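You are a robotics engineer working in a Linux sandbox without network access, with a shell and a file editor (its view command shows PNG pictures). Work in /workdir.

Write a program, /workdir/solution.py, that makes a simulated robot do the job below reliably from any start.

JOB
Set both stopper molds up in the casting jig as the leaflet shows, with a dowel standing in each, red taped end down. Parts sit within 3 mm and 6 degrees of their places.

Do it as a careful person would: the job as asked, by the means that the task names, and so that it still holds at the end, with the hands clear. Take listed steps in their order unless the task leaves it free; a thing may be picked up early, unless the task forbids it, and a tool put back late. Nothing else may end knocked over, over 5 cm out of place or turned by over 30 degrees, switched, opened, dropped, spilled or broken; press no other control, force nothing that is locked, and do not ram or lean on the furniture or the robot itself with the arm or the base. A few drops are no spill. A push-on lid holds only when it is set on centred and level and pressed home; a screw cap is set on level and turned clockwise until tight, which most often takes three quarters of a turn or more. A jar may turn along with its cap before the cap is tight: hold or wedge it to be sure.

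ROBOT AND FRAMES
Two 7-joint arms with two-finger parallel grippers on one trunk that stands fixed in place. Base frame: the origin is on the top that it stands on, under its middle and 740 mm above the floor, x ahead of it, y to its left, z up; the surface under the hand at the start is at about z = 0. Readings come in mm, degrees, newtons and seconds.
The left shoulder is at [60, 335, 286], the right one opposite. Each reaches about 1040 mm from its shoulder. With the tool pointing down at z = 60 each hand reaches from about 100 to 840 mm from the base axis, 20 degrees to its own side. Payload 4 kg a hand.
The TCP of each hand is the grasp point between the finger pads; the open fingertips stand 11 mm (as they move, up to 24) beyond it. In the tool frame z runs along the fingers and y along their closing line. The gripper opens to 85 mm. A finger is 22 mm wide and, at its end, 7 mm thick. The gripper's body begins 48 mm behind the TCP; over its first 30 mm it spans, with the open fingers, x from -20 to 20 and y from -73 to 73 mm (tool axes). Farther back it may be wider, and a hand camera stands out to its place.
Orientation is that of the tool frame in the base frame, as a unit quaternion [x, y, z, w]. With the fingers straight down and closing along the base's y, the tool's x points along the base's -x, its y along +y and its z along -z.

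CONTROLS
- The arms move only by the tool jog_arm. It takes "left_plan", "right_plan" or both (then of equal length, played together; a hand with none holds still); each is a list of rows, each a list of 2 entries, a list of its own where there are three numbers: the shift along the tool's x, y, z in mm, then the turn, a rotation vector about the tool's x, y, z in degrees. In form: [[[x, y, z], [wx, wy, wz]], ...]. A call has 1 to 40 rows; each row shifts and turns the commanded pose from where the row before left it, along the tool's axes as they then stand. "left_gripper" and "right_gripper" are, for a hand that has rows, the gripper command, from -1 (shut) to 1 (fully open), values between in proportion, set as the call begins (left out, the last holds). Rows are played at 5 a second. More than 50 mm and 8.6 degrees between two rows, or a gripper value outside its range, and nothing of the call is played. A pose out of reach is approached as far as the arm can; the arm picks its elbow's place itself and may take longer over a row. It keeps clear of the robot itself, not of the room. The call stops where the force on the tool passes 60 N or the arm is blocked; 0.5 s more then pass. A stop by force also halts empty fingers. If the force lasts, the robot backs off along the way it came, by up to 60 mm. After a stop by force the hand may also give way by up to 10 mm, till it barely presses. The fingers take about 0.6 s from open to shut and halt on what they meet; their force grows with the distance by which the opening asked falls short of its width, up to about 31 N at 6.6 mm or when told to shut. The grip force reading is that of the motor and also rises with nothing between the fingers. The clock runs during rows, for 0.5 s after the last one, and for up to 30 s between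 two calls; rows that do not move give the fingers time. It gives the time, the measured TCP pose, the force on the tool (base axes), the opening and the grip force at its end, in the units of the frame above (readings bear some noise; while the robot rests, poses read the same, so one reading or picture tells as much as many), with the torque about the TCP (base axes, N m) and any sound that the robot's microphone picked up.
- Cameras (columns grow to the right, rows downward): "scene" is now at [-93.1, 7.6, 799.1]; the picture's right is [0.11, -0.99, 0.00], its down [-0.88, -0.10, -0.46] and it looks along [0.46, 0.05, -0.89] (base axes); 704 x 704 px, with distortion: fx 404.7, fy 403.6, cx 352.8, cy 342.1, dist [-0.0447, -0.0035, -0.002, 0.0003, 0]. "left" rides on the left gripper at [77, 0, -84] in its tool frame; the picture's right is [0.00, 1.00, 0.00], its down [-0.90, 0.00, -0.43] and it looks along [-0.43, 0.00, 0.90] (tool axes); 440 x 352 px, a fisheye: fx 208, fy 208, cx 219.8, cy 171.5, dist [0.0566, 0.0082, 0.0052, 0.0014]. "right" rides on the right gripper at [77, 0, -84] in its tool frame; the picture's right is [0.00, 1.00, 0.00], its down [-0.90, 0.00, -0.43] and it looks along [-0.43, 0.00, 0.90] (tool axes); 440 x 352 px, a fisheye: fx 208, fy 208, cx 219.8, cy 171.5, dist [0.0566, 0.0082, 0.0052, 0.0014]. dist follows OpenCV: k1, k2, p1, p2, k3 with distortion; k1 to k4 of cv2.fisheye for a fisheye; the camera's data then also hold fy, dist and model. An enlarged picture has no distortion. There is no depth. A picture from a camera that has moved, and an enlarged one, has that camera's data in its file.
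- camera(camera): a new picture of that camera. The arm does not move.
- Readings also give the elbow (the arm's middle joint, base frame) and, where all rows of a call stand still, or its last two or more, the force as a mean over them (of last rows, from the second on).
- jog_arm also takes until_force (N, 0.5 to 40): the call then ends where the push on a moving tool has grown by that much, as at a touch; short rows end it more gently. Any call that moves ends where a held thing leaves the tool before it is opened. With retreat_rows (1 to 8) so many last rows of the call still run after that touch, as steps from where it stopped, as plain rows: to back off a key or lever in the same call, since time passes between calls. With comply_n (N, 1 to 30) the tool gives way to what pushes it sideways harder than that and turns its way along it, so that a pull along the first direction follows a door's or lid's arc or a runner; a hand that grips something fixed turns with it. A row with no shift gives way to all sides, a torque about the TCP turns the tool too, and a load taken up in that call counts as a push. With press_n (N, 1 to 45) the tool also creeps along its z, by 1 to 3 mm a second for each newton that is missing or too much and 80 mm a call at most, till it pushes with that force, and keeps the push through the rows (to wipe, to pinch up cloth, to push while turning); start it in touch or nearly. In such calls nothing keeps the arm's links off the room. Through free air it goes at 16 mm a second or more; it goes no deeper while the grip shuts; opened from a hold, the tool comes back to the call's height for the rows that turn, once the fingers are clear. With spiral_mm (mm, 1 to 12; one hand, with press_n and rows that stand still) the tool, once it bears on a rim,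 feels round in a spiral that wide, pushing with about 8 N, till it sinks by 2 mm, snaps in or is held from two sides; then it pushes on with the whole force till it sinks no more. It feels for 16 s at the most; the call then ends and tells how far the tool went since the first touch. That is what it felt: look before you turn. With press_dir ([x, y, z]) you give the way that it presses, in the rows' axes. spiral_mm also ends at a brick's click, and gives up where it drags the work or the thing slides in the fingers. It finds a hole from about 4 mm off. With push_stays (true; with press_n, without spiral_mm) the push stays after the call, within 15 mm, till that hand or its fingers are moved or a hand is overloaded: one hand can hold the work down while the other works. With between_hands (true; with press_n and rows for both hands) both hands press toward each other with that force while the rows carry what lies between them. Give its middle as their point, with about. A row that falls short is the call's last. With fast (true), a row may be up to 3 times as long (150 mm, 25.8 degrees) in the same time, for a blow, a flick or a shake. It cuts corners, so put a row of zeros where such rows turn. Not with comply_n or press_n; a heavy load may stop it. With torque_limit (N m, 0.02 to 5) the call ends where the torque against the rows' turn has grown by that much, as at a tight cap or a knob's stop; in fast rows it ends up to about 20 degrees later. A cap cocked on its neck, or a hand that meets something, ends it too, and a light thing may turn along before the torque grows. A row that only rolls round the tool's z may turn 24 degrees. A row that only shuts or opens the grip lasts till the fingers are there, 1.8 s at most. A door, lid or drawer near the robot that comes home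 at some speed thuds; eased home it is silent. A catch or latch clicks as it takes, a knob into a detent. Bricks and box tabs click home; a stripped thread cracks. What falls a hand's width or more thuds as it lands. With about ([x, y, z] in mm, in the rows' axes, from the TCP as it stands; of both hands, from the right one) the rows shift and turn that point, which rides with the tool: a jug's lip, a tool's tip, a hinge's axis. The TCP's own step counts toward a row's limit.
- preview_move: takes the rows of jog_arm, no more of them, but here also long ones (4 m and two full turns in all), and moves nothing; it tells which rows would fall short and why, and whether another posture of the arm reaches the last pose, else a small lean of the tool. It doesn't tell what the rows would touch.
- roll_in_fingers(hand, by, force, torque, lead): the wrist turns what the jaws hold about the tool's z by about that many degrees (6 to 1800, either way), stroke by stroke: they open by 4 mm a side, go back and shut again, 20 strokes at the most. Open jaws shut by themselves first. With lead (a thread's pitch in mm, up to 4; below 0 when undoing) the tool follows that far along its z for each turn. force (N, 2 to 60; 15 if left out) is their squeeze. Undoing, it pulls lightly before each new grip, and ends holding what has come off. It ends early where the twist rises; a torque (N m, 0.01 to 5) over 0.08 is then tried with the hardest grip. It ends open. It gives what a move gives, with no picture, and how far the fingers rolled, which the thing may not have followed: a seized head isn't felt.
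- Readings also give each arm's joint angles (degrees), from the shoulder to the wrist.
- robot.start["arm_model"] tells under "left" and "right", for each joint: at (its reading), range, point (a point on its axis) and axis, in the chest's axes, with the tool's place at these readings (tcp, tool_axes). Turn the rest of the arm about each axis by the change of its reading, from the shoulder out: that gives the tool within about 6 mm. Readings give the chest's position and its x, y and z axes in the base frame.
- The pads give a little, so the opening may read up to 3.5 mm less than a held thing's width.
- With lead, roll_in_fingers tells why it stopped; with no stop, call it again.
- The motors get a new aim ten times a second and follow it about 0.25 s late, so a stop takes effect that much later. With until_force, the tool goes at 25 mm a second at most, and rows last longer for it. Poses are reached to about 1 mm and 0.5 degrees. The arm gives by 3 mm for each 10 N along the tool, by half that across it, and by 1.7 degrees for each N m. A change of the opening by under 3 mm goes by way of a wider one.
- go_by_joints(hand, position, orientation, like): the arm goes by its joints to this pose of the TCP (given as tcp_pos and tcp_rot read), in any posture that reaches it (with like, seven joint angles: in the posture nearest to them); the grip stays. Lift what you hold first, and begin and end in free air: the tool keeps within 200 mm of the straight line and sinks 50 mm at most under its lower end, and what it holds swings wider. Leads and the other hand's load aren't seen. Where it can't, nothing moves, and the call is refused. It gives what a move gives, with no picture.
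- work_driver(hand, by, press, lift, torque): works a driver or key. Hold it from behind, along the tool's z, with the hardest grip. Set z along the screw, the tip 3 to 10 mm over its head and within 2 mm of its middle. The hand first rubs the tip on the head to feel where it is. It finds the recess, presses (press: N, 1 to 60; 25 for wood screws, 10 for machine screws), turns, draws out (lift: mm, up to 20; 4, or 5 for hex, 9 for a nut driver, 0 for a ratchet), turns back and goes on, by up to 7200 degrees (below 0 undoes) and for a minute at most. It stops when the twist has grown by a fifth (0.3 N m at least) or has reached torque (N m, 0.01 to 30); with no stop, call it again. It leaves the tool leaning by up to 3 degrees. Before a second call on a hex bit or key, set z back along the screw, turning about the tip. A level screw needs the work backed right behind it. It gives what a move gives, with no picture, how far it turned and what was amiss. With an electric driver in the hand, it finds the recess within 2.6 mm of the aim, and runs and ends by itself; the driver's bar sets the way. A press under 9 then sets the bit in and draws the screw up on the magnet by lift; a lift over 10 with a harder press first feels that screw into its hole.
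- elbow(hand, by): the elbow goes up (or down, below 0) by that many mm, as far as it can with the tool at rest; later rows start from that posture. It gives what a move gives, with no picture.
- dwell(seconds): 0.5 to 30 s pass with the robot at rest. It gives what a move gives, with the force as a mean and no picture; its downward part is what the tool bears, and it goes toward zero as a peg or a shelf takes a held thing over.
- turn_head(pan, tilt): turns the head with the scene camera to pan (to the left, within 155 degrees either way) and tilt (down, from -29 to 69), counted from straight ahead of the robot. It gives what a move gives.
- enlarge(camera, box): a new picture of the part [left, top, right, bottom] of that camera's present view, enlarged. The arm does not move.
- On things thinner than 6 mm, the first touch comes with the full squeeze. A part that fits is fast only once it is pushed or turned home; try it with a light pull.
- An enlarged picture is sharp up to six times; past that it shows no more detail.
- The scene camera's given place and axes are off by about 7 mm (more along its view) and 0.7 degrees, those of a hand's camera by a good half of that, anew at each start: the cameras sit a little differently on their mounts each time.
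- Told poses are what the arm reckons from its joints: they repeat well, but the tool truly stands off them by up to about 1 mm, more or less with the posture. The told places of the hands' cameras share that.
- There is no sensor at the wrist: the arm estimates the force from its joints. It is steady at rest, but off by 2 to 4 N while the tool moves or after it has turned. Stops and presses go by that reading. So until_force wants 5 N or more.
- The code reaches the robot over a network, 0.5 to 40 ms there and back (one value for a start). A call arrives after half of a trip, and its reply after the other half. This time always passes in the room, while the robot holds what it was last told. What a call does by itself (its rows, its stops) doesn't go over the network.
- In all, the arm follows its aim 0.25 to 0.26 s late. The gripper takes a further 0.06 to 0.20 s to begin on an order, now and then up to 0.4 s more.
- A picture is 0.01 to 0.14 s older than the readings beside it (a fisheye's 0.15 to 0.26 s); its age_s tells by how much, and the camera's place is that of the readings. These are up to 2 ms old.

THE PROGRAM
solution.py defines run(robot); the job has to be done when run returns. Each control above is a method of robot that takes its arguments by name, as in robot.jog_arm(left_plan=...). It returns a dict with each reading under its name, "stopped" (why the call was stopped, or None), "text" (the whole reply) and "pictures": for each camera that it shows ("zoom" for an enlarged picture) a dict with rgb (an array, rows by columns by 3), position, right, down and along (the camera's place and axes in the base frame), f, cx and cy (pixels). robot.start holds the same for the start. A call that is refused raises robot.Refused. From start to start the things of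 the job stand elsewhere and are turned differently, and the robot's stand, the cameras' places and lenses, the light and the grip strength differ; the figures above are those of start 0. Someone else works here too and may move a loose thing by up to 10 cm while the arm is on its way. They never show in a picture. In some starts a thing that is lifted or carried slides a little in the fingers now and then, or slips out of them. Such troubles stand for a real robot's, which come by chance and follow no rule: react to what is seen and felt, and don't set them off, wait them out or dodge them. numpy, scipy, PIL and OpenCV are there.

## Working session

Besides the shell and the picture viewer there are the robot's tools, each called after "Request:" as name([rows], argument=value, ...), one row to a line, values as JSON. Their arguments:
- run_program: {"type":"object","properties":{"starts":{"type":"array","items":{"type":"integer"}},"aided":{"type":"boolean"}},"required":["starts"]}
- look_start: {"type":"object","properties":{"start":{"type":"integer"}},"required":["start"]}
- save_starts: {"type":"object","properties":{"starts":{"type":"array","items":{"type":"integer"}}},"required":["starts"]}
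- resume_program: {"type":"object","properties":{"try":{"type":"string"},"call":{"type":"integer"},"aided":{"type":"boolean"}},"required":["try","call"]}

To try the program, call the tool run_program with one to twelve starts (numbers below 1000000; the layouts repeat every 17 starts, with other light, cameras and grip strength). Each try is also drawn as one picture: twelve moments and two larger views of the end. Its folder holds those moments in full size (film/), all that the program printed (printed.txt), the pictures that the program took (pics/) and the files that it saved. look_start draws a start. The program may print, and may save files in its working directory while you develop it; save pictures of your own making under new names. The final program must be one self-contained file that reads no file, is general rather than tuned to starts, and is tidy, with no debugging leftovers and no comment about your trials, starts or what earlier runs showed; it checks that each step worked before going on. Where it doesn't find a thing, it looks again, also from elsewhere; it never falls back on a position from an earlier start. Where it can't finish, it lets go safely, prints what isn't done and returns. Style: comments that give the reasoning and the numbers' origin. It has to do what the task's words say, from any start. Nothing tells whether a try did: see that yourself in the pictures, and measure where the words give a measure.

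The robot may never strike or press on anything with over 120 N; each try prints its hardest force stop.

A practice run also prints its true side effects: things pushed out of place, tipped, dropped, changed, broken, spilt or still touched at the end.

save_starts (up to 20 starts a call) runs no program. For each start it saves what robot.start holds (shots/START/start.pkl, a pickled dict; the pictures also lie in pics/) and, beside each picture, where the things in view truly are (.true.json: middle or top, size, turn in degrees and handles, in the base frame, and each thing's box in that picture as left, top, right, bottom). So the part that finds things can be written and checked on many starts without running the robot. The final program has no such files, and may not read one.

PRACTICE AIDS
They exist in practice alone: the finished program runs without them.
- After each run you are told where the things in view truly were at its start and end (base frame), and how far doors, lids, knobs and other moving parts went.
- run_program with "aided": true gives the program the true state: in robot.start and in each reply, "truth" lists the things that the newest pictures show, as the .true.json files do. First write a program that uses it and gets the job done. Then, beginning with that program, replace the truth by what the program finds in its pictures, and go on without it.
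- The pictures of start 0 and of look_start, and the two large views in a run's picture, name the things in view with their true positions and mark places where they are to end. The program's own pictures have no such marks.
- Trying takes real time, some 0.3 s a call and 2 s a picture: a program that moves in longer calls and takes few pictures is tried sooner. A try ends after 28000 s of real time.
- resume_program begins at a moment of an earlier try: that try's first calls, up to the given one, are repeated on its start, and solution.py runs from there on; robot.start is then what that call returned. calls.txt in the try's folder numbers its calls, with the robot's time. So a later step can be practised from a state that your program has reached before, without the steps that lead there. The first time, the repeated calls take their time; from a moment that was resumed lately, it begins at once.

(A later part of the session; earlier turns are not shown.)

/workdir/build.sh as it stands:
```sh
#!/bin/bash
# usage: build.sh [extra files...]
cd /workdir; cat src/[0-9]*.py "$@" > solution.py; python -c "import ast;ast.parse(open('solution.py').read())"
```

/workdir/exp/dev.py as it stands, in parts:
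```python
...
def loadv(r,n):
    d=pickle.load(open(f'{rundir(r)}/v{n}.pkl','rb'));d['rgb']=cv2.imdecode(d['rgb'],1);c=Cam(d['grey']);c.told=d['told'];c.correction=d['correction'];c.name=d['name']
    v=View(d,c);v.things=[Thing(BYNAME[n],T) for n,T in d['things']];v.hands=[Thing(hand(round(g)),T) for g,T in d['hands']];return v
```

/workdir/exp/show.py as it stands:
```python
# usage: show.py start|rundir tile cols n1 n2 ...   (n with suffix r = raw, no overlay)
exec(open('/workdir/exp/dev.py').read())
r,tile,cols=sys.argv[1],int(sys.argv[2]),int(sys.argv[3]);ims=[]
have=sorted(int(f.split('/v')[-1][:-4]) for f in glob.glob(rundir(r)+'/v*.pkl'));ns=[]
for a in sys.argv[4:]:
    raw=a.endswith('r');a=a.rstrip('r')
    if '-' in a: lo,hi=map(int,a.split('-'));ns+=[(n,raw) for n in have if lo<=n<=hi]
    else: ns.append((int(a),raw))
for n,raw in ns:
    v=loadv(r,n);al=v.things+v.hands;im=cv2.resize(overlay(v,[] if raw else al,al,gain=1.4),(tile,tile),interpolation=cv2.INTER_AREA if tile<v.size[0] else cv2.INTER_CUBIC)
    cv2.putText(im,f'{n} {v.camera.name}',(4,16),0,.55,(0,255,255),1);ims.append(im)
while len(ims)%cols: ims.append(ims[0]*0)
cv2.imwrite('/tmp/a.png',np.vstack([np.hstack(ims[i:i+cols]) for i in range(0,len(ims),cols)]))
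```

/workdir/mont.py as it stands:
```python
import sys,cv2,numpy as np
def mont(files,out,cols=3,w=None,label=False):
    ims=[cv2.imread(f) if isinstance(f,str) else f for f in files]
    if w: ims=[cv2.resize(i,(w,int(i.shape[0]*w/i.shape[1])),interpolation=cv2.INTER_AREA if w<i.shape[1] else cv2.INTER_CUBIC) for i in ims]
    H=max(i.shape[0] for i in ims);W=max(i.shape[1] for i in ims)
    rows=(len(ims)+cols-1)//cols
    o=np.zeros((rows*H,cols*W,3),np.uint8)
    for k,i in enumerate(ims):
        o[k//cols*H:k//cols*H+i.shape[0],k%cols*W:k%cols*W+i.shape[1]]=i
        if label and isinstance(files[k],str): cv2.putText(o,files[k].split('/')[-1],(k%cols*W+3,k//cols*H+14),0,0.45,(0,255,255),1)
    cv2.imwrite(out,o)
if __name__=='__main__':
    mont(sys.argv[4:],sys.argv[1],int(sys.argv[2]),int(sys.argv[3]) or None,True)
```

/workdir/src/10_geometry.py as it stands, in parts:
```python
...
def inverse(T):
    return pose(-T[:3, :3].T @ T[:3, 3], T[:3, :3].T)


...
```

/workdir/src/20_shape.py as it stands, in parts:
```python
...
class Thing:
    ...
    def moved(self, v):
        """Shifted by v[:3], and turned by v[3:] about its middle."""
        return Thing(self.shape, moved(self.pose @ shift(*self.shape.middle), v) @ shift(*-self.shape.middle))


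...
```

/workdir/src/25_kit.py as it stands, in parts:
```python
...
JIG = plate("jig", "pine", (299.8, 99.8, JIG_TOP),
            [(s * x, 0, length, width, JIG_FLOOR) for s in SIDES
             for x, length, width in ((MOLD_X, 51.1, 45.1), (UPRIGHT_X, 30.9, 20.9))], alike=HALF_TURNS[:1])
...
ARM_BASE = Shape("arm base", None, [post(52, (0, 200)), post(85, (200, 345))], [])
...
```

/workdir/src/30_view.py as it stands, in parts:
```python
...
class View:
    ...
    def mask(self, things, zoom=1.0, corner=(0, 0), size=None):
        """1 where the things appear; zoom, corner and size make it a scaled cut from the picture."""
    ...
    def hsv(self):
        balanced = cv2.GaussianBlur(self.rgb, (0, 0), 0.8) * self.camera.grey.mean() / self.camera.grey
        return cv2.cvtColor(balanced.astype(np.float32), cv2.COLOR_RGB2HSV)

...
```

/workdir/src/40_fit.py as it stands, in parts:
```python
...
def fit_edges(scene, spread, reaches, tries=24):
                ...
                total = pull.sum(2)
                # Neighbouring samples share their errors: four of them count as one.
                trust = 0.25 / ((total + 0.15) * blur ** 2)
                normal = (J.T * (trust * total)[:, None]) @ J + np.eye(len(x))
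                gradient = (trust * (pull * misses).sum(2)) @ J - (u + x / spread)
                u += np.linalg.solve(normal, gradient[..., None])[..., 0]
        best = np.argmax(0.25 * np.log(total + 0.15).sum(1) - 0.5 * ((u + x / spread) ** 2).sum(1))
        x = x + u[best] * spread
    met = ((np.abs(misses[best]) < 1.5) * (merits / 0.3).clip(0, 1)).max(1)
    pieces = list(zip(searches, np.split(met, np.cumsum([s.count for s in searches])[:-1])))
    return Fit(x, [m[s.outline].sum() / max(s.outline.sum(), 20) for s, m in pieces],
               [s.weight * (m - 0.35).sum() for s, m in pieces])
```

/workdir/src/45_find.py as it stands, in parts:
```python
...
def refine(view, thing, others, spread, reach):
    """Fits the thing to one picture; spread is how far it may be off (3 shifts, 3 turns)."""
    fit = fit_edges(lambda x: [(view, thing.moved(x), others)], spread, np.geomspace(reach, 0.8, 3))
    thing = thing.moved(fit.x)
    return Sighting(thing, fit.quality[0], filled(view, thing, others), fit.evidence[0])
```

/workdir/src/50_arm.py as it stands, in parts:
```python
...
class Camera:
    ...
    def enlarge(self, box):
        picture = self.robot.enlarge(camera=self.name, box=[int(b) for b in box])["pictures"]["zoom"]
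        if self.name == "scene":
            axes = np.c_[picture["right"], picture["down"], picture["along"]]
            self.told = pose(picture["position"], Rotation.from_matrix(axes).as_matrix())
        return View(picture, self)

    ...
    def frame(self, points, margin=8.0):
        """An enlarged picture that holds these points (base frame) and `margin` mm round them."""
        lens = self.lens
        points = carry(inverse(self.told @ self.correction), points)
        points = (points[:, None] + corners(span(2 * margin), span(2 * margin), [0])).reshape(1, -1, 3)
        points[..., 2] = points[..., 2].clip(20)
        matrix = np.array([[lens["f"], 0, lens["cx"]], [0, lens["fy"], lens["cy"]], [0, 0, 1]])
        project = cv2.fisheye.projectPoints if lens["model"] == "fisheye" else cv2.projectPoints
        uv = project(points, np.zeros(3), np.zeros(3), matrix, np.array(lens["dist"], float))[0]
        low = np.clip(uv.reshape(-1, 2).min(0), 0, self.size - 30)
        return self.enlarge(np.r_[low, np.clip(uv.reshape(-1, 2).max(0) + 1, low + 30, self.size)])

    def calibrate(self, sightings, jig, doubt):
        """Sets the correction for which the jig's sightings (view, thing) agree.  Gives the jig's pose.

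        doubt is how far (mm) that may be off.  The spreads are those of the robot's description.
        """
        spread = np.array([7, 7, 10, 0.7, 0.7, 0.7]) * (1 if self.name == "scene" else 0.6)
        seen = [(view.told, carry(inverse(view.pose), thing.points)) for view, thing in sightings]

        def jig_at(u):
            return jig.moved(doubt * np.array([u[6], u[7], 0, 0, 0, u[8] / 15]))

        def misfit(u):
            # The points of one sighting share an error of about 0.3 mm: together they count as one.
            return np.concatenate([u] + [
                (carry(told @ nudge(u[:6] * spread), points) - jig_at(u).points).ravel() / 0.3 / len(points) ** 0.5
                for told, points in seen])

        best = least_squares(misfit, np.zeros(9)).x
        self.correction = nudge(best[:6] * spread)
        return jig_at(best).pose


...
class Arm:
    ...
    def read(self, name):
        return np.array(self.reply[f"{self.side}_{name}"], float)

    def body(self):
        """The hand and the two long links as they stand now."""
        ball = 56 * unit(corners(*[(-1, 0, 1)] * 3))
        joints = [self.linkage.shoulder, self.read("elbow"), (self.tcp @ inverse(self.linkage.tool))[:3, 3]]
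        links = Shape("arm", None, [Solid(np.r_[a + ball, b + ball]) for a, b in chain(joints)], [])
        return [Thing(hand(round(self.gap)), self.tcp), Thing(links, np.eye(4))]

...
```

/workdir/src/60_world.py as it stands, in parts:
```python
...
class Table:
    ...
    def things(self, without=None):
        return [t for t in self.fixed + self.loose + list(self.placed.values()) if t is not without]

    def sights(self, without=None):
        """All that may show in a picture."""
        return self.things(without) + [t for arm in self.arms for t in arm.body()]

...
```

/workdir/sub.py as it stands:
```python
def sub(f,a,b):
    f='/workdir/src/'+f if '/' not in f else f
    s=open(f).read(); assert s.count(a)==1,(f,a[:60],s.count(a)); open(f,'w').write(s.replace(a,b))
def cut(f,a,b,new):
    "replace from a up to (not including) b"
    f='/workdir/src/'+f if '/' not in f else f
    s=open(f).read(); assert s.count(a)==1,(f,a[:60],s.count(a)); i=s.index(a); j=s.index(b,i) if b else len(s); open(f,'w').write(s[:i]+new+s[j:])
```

View /tmp/a.png

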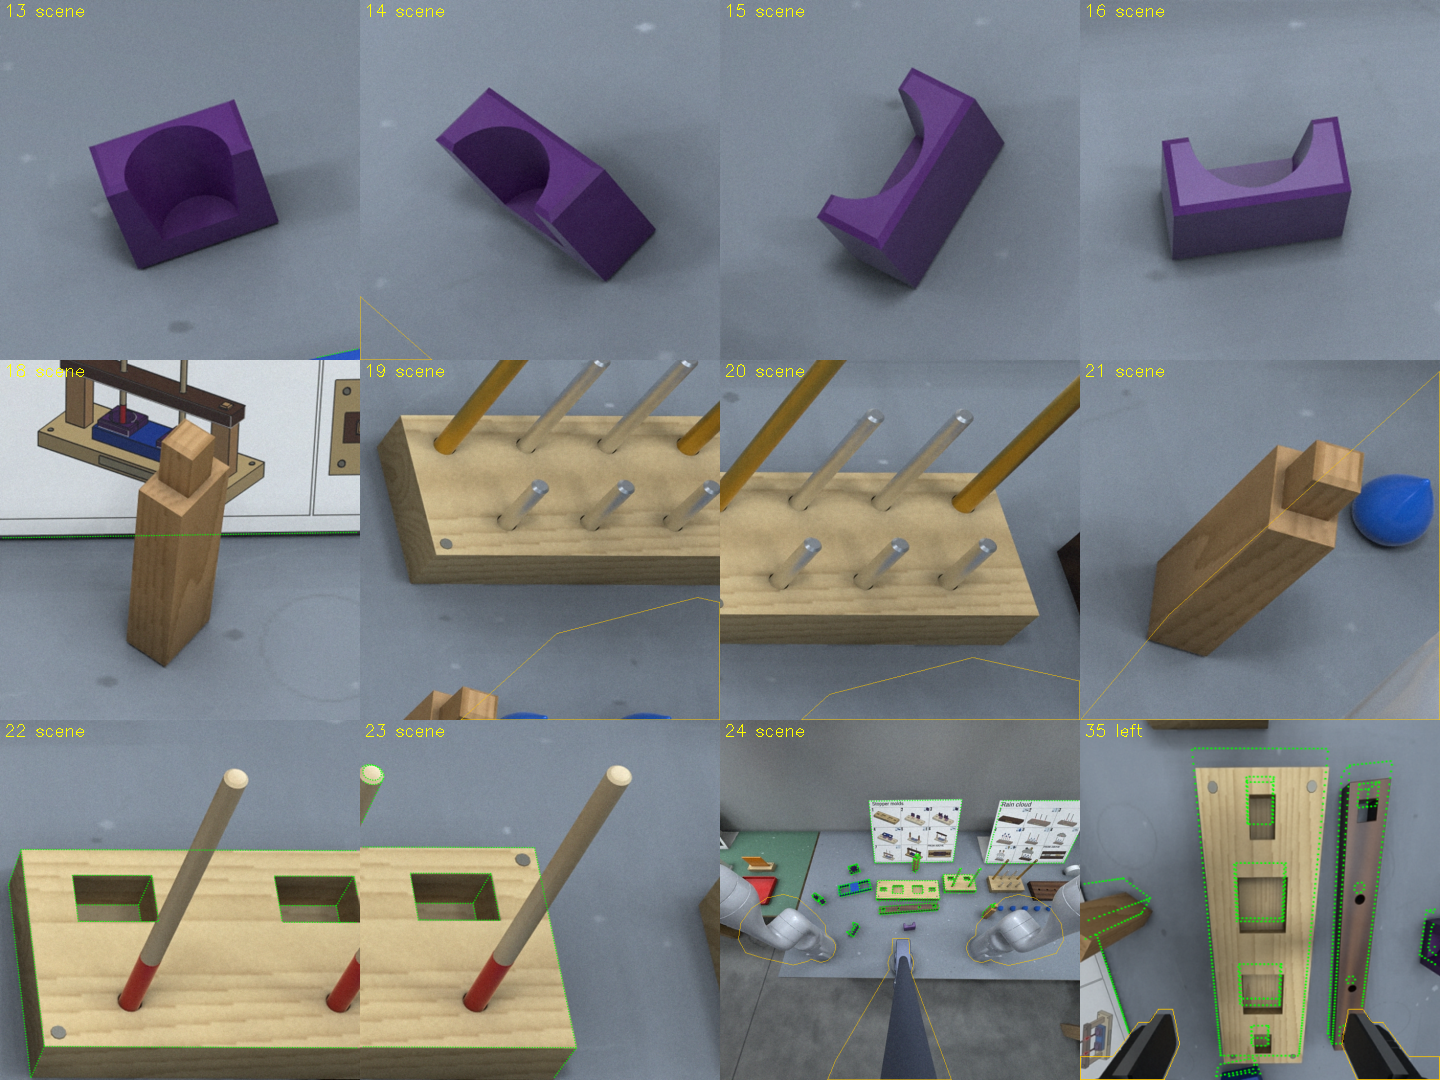

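```bash
cd /workdir && python - <<'E'
from sub import *
sub('40_fit.py','(np.abs(misses[best]) < 1.5)','(np.abs(misses[best]) < np.maximum(1.5, 0.4 * scale)[:, None])')
cut('50_arm.py','        low = np.clip(uv.resh','    def calibrate','''        low, high = (np.clip(end(uv.reshape(-1, 2), axis=0), 0, self.size) for end in (np.min, np.max))
        # More than six times enlarged, a picture only grows blurred.
        extent = np.maximum(high - low, self.size[0] / 6)
        low = np.clip((low + high - extent) / 2, 0, self.size - extent)
        return self.enlarge(np.r_[low, low + extent])

''')
sub('50_arm.py','''        joints = [self.linkage.shoulder, self.read("elbow"), (self.tcp @ inverse(self.linkage.tool))[:3, 3]]
''','''        joints = [self.linkage.shoulder * [1, 1, 0], self.linkage.shoulder, self.read("elbow"),
                  (self.tcp @ inverse(self.linkage.tool))[:3, 3]]
''')
sub('50_arm.py','The hand and the two long links as they stand now.','The hand and the links as they stand now.')
sub('60_world.py','''        return self.things(without) + [t for arm in self.arms for t in arm.body()]''','''        return ([t for t in self.things(without) if t.shape is not ARM_BASE]
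                + [t for arm in self.arms for t in arm.body()])''')
E
./build.sh exp/log.py
```

```text
(no output)
```

Request:
run_program(starts=[2], aided=true)

```text
start 2: the program ran to its end; ended at 205 s after 169 calls; force stops 0; side effects: jig half1 is still touched; picture: runs/010_start2/film.png
truly, at the start (base frame, mm): mold half middle [135.0, 218.0, 23.0], turned -25.0 degrees; mold half middle [149.0, -26.0, 23.0], turned -81.0 degrees; mold half middle [453.0, 256.0, 23.0], turned 113.0 degrees; mold half middle [282.0, 401.0, 23.0], turned 56.0 degrees; mold collar middle [349.0, 241.0, 10.0], turned 105.0 degrees; upright middle [466.0, -62.0, 62.0], turned 141.0 degrees; taped dowel middle [350.0, -235.0, 89.0], turned -90.0 degrees; upright middle [209.0, -373.0, 62.0], turned -18.0 degrees; taped dowel middle [350.0, -315.0, 89.0], turned -90.0 degrees; bridge bar middle [240.0, -25.0, 10.0], turned -85.0 degrees; leaflet middle [608.0, -53.0, 133.0], turned -89.0 degrees; brass post middle [392.0, -440.0, 93.0], turned -90.0 degrees; long stem middle [392.0, -480.0, 55.0], turned -90.0 degrees; short stem middle [348.0, -460.0, 35.0], turned -90.0 degrees; long stem middle [392.0, -520.0, 55.0], turned -90.0 degrees; short stem middle [348.0, -500.0, 35.0], turned -90.0 degrees
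truly, at the end (base frame, mm): mold half middle [135.0, 218.0, 68.0], turned -26.0 degrees; mold half middle [346.0, -68.0, 33.0], turned 90.0 degrees; mold half middle [347.0, 28.0, 33.0], turned 90.0 degrees; mold half middle [324.0, 28.0, 33.0], turned -90.0 degrees; mold collar middle [349.0, 241.0, 10.0], turned 105.0 degrees; upright middle [466.0, -62.0, 62.0], turned 141.0 degrees; taped dowel middle [350.0, -235.0, 89.0], turned -90.0 degrees; upright middle [209.0, -373.0, 62.0], turned -18.0 degrees; bridge bar middle [240.0, -25.0, 10.0], turned -85.0 degrees; red scrap tray middle [330.0, 730.0, 13.0], turned -90.0 degrees; amber pane middle [470.0, 745.0, 52.0], turned -90.0 degrees
EXC  + 20))
    ~~~~~~~~~~~^^^^^^^^^^^^^^^^^^^^^^^^^^
  File "solution.py", line 1574, in g
    try: r = f(self, *a, **k)
             ~^^^^^^^^^^^^^^^
  File "solution.py", line 1398, in travel
    raise Trouble("there is no clear way for the arm")
<run_path>.Trouble: there is no clear way for the arm
```

```bash
cd /workdir && cut -c1-420 runs/010_start2/log.txt | sed -n '14,110p' | grep -v '^ ' | grep -v travel
```

```text
11s #22 > calibrate left
29s #26 see_jig left -> None (0.5)
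34s #30 see_jig left -> [pic30 <jig [335.8 -20.7 13.75] yaw -89.9 up [-0 0 1]>] (0.8)
39s #34 see_jig left -> [pic34 <jig [334.1 -20.9 13.68] yaw -89.8 up [0 0 1]>] (0.6)
39s #34 calibrated left [0.6 0.4 2.02 0.08 0.06 0.14] [334.9 -19.84 0] -90.0
39s #34 > pick Plan(left <mold half [452.3 255.4 23.0] yaw 113.1 up [-0 -0 1]> tcp [455.1 256.6 41.8] lean 0/0 cam 23/0 w 50 gc 0.0 open 70 cost 0.3)
47s #38 find pic38 collar 0 -> [] (0.0)
47s #39 find pic38 mold half 1 -> [<mold half [453.1 254.9 23.7] yaw 113.4 up [-0 0 1]>] (0.4)
47s #39 find pic38 bridge bar 0 -> [] (0.0)
47s #39 find pic38 upright 0 -> [] (0.0)
47s #39 find pic38 dowel 0 -> [] (0.0)
47s #39 review -> False (0.5)
47s #39 pick -> False (0.6)
47s #39 > pick Plan(left <mold half [453.1 254.9 23.7] yaw 113.4 up [-0 0 1]> tcp [455.9 256.1 42.5] lean 0/0 cam 23/0 w 50 gc 0.0 open 70 cost 0.3)
50s #43 review -> True (0.1)
52s #46 look_at -> <mold half [452.9 254.9 24.2] yaw 113.4 up [-0 0.01 1]> q0.99 f1.00 e249 (0.2)
57s #50 look_at -> <mold half [452.9 255.1 23.8] yaw 113.4 up [0 0 1]> q0.95 f0.98 e180 (0.2)
60s #52 pick -> True (0.5)
60s #52 > insert left rear mold half T([345.9 28.2 10] cam 90 lean 180)
66s #57 measure -> <mold half [344.4 28.5 66.7] yaw 89.8 up [0 0.01 1]> q0.85 f0.92 e710 (0.3)
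68s #61 measure -> <mold half [344.7 27.9 51.3] yaw 90.2 up [-0.01 0 1]> q0.74 f0.75 e686 (0.3)
68s #61 servo [1.2 0.43 -1.3 0.39 -0.07 -0.15] [28.5 36.9 -25.7 109.8 24.6 38.8 -69.3]
69s #62 servo [0 0.03 -1.3 0.39 -0.07 -0.15] [28.4 37.0 -25.7 109.6 24.6 38.9 -69.2]
72s #63 down stopped in row 14 (left hand): the force on the tool changed by as much as was asked; the commanded pose now lies on the row's line, as far along as the tool got time_s: 72.5
left_tcp_pos: [349.0, 28.0, 53.3]
left_tcp_rot: [1.0, 0.001, 0.003, -0.001]
left_contact_force: [1.7, -0.3, 1.3]
left_ft_torque: [0.13, 0.31, 0.05]
left_finger_gap: 50.2
left_grasp_force: [-0.15 0.04 -0.78 0.28 0.27 -0.15] [1.7 -0.3 1.3]
78s #70 measure -> <mold half [346.4 28.3 33.1] yaw 90.1 up [-0 0.01 1]> q0.85 f0.47 e831 (0.3)
78s #70 placed left rear mold half [0.45 0.06 0.08 -0.09 0.31 0.06] 0.85 0.47
78s #70 > do right rear mold half
78s #70 > pick Plan(left <mold half [148.9 -25.8 23.3] yaw -81.4 up [0 0 1]> tcp [145.9 -26.2 42.0] lean 0/0 cam 9/-180 w 50 gc 0.0 open 70 cost 1.2)
82s #74 review -> True (0.1)
84s #77 look_at -> <mold half [148.9 -26.6 23.8] yaw -81.3 up [0 -0 1]> q0.99 f0.99 e262 (0.2)
89s #81 look_at -> <mold half [149.2 -26.6 23.8] yaw -81.3 up [-0 -0 1]> q0.92 f0.99 e236 (0.2)
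93s #83 pick -> True (0.6)
93s #83 > insert right rear mold half T([345.9 -67.8 10] cam 90 lean 180)
104s #89 measure -> <mold half [346.8 -66.9 67.2] yaw 90.0 up [-0 0 1]> q0.66 f0.74 e627 (0.2)
106s #93 measure -> <mold half [346.2 -67.5 51.6] yaw 90.0 up [-0 0 1]> q0.71 f0.75 e577 (0.2)
106s #93 servo [-0.25 -0.32 -1.56 0.14 -0.05 0.03] [18.7 61.8 -68.0 94.2 61.4 68.5 78.0]
107s #94 servo [-0.25 -0.32 -1.56 0.14 -0.05 0.03] [18.7 61.8 -68.0 94.2 61.4 68.5 78.0]
108s #95 servo [0.25 0.28 -1.56 0.14 -0.05 0.03] [18.8 61.8 -67.9 94.2 61.4 68.5 77.9]
109s #96 servo [0.15 0.08 -1.56 0.14 -0.05 0.03] [18.8 61.8 -67.9 94.2 61.4 68.5 77.9]
112s #97 down stopped in row 14 (left hand): the force on the tool changed by as much as was asked; the commanded pose now lies on the row's line, as far along as the tool got time_s: 111.9
left_tcp_pos: [348.6, -67.4, 53.5]
left_tcp_rot: [-0.002, 1.0, -0.001, 0.001]
left_contact_force: [-0.2, -0.4, 1.4]
left_ft_torque: [-0.12, -0.16, 0.09]
left_finger_gap: 50.2
left_grasp_ [-0.25 -0.62 -0.96 0.14 -0.05 0.03] [-0.2 -0.4 1.4]
118s #104 measure -> <mold half [346.3 -67.5 33.4] yaw 90.0 up [-0 0 1]> q0.76 f0.76 e722 (0.3)
118s #104 placed right rear mold half [0.41 0.25 0.37 -0.19 0.01 0.01] 0.76 0.76
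118s #104 > do left front mold half
118s #104 > pick Plan(left <mold half [282.1 400.8 22.7] yaw 56.1 up [0 -0 1]> tcp [289.4 395.9 40.2] lean 15/15 cam -34/-180 w 50 gc 0.7 open 70 cost 4.9)
125s #108 review -> True (0.1)
127s #111 look_at -> <mold half [281.8 400.0 23.9] yaw 56.1 up [0 0 1]> q0.97 f1.00 e239 (0.2)
132s #115 look_at -> <mold half [281.7 400.3 23.6] yaw 56.1 up [0 0.01 1]> q0.98 f0.99 e205 (0.2)
135s #117 pick -> True (0.5)
135s #117 > insert left front mold half T([323.9 28.2 10] cam -90 lean 180)
141s #122 measure -> <mold half [324.4 28.8 97.6] yaw -88.9 up [-0 0.01 1]> q0.86 f0.97 e459 (0.3)
144s #126 measure -> <mold half [324.5 26.6 81.3] yaw -90.8 up [0.02 -0 1]> q0.78 f0.96 e425 (0.2)
144s #126 servo [-0.6 1.95 0.73 0.89 -0.19 0.81] [15.4 45.7 -67.1 120.9 70.7 59.7 56.8]
145s #127 servo [-0.3 -0.35 0.33 0.89 -0.19 0.81] [15.1 45.5 -67.2 121.3 70.7 59.5 56.8]
145s #128 servo [-0.3 -0.05 0.73 0.89 -0.19 0.81] [15.1 45.5 -67.1 121.3 70.7 59.5 56.7]
146s #129 servo [0.7 -0.15 1.03 0.89 -0.19 0.81] [15.3 45.5 -67.1 121.4 70.7 59.5 56.5]
147s #130 servo [-0.2 -0.25 0.93 0.89 -0.19 0.81] [15.1 45.6 -67.1 121.3 70.8 59.5 56.7]
148s #131 servo [-0.5 0.75 1.43 0.89 -0.19 0.81] [15.3 45.6 -67.0 121.1 70.8 59.5 56.7]
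154s #133 down stopped in row 25 (left hand): the force on the tool changed by as much as was asked; the commanded pose now lies on the row's line, as far along as the tool got time_s: 153.7
left_tcp_pos: [312.2, 28.1, 65.3]
left_tcp_rot: [0.003, 0.992, -0.006, 0.124]
left_contact_force: [-1.4, 0.6, 1.2]
left_ft_torque: [-0.12, -0.28, 0.0]
left_finger_gap: 50.2
left_grasp_fo [0.9 0.75 -13.47 0.89 -0.19 0.81] [-1.4 0.6 1.2]
161s #135 STOPPED stopped in row 1 (left hand): it sank and bears again, or is held from two sides; the commanded pose is now the measured one
161s #135 spiral time_s: 161.2
left_tcp_pos: [315.7, 27.5, 50.7]
left_tcp_rot: [0.0, 0.992, -0.002, 0.129]
left_contact_force: [-1.2, 0.1, 2.2]
left_mean force: [-2.37, 1.56, 6.62]
left_ft_torque: [-0.07, -0.21, 0.06]
left_finger_gap: 50.2
left_grasp_force: 27.7
left_joint angles: [20.1, 50.5, -59.7, 123.1, 79.6, 56.4, 48.5]
left_elbow: [364.1, 227.1, 558.0]
```

```bash
cd /workdir && cut -c1-300 runs/010_start2/log.txt | sed -n '111,150p' | grep '^[0-9]' ; python exp/show.py 2 440 4 26 38 56 57 60 61 69 70 121 122 125 126
```

```text
166s #141 measure -> <mold half [324.0 28.1 33.3] yaw -90.0 up [0 -0.01 1]> q0.90 f0.32 e458 (0.2)
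166s #141 placed left front mold half [-0.01 -0.1 0.31 -0.06 0.29 -0.04] 0.9 0.32
166s #141 > do right front mold half
166s #141 > calibrate right
166s #141 > travel T([230.0 640.0 400.0] cam -30 lean 0)
173s #143 > travel T([334.9 -69.8 165.0] cam 10 lean 0)
179s #147 see_jig right -> [pic147 <jig [331.7 -20.0 17.87] yaw -89.8 up [-0 -0 1]>] (0.6)
179s #147 > travel T([334.9 -19.84 165.0] cam 90 lean 0)
184s #151 see_jig right -> [pic151 <jig [334.7 -22.9 18.26] yaw -89.9 up [-0 0 1]>] (0.7)
184s #151 > travel T([334.9 30.2 165.0] cam 170 lean 0)
189s #155 see_jig right -> [pic155 <jig [338.0 -20.3 18.24] yaw -89.8 up [-0 0 1]>] (0.7)
189s #155 calibrated right [0.4 -5.58 4.16 -0.03 -0.08 0.11] [334.9 -19.67 0] -90.0
189s #155 > pick Plan(right <mold half [135.1 218.1 23.2] yaw -25.7 up [0 0 1]> tcp [131.2 210.0 40.6] lean 15/15 cam -116/-180 w 50 gc 0.7 open 70 cost 4.8)
189s #155 > travel T([115.2 177.1 175.8] cam -116 lean 15)
194s #159 review -> True (0.1)
196s #162 look_at -> <mold half [135.0 217.8 23.8] yaw -25.5 up [0 0 1]> q0.94 f1.00 e217 (0.2)
201s #166 look_at -> <mold half [134.7 217.9 23.5] yaw -25.5 up [0 0 1]> q0.94 f0.99 e186 (0.2)
205s #169 pick -> True (0.5)
205s #169 > insert right front mold half T([323.9 -67.8 10] cam -90 lean 180)
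205s #169 > travel T([313.3 -68.1 114.0] cam -180 lean 15)
205s #169 ! travel Trouble('there is no clear way for the arm')
205s #169 ! insert Trouble('there is no clear way for the arm')
205s #169 ! do Trouble('there is no clear way for the arm')
205s #169 Traceback (most recent call last):
```

View /tmp/a.png

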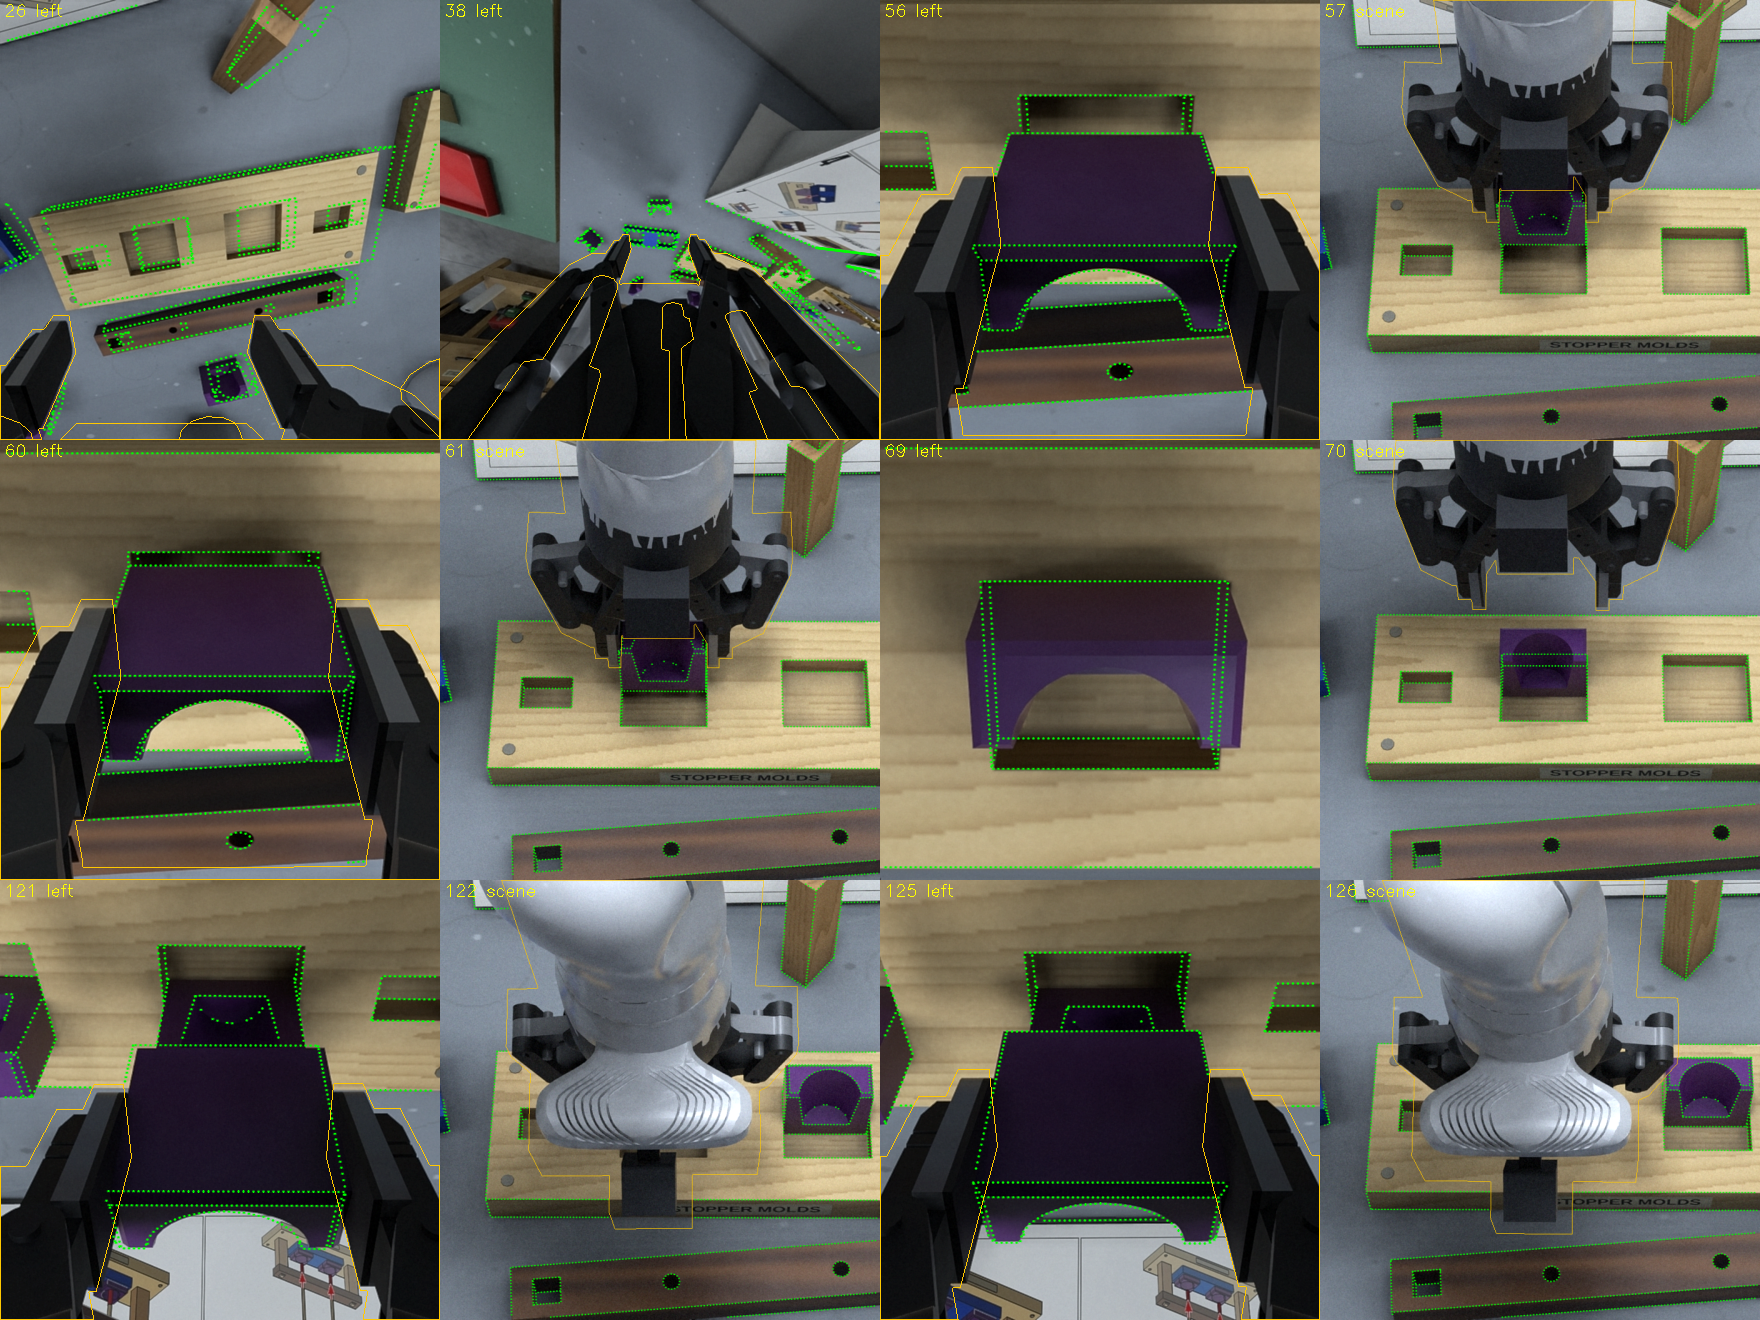

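```bash
cd /workdir && cat > /tmp/t.py <<'E'
exec(open('/workdir/exp/dev.py').read())
for n in (26,30,34,147,151,155):
    v=loadv(2,n);jig=[t for t in v.things if t.shape is JIG][0];K=[t for t in v.things+v.hands if t is not jig]
    S=[refine(v, jig.moved([x, y, 0, 0, 0, 0]), K, (6, 6, 6, 0.4, 0.4, 1), 15) for x, y in ((0, 0), (9, 9), (9, -9), (-9, 9), (-9, -9))]
    print(n,v.camera.grey,[(round(float(s.quality),2),round(s.filled,2),int(s.evidence)) for s in S], np.percentile(v.hsv[cv2.erode(v.mask([S[0].thing]),None)>0],[5,50,95],axis=0).T.round(2).tolist())
for n,uv in((69,(220,160)),(60,(220,150)),(125,(220,220)),(140,(220,160))):
    v=loadv(2,n);print(n,v.hsv[uv[1]-10:uv[1]+30:8,uv[0]].round(2).tolist())
E
python /tmp/t.py | sed 's/\([0-9]\.[0-9][0-9]\)[0-9]*/\1/g'; grep -a -n 'jog_arm' runs/010_start2/calls.log | sed -n '9,12p' | cut -c1-420
```

```text
26 [81.78 89.   96.52] [(0.71, 1.0, 229), (0.69, 1.0, 226), (0.51, 0.93, 108), (0.71, 1.0, 229), (0.52, 0.97, 127)] [[33.75, 35.24, 36.26], [0.39, 0.41, 0.46], [54.9, 125.35, 152.15]]
30 [81.78 89.   96.52] [(1.0, 1.0, 282), (1.0, 1.0, 283), (0.73, 0.94, 161), (1.0, 1.0, 283), (0.73, 0.94, 158)] [[33.82, 35.0, 36.22], [0.39, 0.42, 0.45], [68.26, 117.29, 147.16]]
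34 [81.78 89.   96.52] [(0.99, 0.99, 254), (1.0, 0.99, 256), (0.72, 0.96, 91), (0.99, 0.99, 254), (0.78, 0.88, 117)] [[33.77, 34.94, 36.27], [0.39, 0.42, 0.46], [52.73, 108.42, 144.23]]
147 [117.41 123.29 128.72] [(0.79, 0.95, 177), (0.78, 0.95, 176), (0.78, 0.95, 176), (0.76, 0.95, 174), (0.76, 0.95, 174)] [[28.09, 36.53, 282.58], [0.31, 0.39, 0.55], [40.63, 114.13, 160.55]]
151 [117.41 123.29 128.72] [(1.0, 0.97, 221), (1.0, 0.97, 220), (1.0, 0.97, 220), (1.0, 0.97, 221), (1.0, 0.97, 221)] [[33.95, 36.57, 283.63], [0.24, 0.38, 0.45], [40.78, 117.99, 164.31]]
155 [117.41 123.29 128.72] [(1.0, 0.91, 202), (1.0, 0.91, 200), (1.0, 0.91, 200), (1.0, 0.91, 201), (1.0, 0.91, 201)] [[33.3, 36.7, 290.53], [0.31, 0.39, 0.57], [27.6, 95.98, 145.22]]
69 [[355.83, 0.44, 34.81], [349.26, 0.41, 35.63], [344.30, 0.40, 36.16], [341.86, 0.40, 35.77], [336.42, 0.40, 36.72]]
60 [[325.19, 0.47, 33.97], [319.26, 0.46, 34.33], [318.85, 0.46, 34.59], [311.98, 0.47, 34.56], [308.20, 0.46, 36.45]]
125 [[291.92, 0.54, 20.40], [287.55, 0.47, 20.69], [289.13, 0.49, 20.57], [285.89, 0.46, 20.72], [292.0, 0.46, 21.30]]
140 [[326.05, 0.5, 21.45], [329.45, 0.46, 24.21], [330.51, 0.47, 24.70], [326.61, 0.44, 26.30], [323.67, 0.47, 24.95]]
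47:47 jog_arm {'left_plan': 3, 'left_gripper': 0.6470588235294117} time_s: 53.5 | left_tcp_pos: [455.2, 256.5, 87.8] | left_tcp_rot: [0.979, 0.204, -0.004, -0.002] | left_contact_force: [4.1, 3.1, -0.3] | left_ft_torque: [-0.76, 0.66, 0.06] | left_finger_gap: 70.3 | left_grasp_force: 0.0 | left_joint angles: [-4.0, 32.6, -20.2, 111.6, 17.1, 39.1, -50.2] | left_elbow: [284.2, 351.0, 640.8] | right_tcp_pos: [230.2, -63
48:48 jog_arm {'left_plan': 10, 'left_gripper': 0.6470588235294117, 'until_force': 6.0} time_s: 56.0 | left_tcp_pos: [455.3, 256.2, 42.7] | left_tcp_rot: [0.979, 0.204, -0.004, -0.002] | left_contact_force: [0.3, -1.0, 1.9] | left_ft_torque: [0.18, 0.14, 0.09] | left_finger_gap: 70.3 | left_grasp_force: 0.0 | left_joint angles: [-1.4, 37.8, -16.8, 113.5, 19.6, 31.9, -52.4] | left_elbow: [316.0, 342.0, 619.0] | right_
51:51 jog_arm {'left_plan': 1, 'left_gripper': -1.0} time_s: 58.8 | left_tcp_pos: [455.7, 256.2, 43.0] | left_tcp_rot: [0.979, 0.204, -0.003, -0.001] | left_contact_force: [0.3, -1.0, 1.3] | left_mean force: [0.33, -1.03, 1.39] | left_ft_torque: [0.25, 0.06, 0.05] | left_finger_gap: 50.2 | left_grasp_force: 27.3 | left_joint angles: [-1.5, 37.7, -16.9, 113.6, 19.6, 31.8, -52.3] | left_elbow: [316.0, 342.2, 619.9] | r
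52:52 jog_arm {'left_plan': 6, 'left_gripper': -1.0} time_s: 60.5 | left_tcp_pos: [454.8, 256.3, 88.3] | left_tcp_rot: [0.979, 0.204, -0.003, -0.001] | left_contact_force: [-0.3, 0.0, -2.1] | left_ft_torque: [-0.05, -0.05, -0.06] | left_finger_gap: 50.2 | left_grasp_force: 27.3 | left_joint angles: [-3.5, 32.4, -19.6, 111.8, 16.5, 38.9, -49.7] | left_elbow: [283.0, 350.0, 642.0] | right_tcp_pos: [230.2, -639.8, 399.8
```

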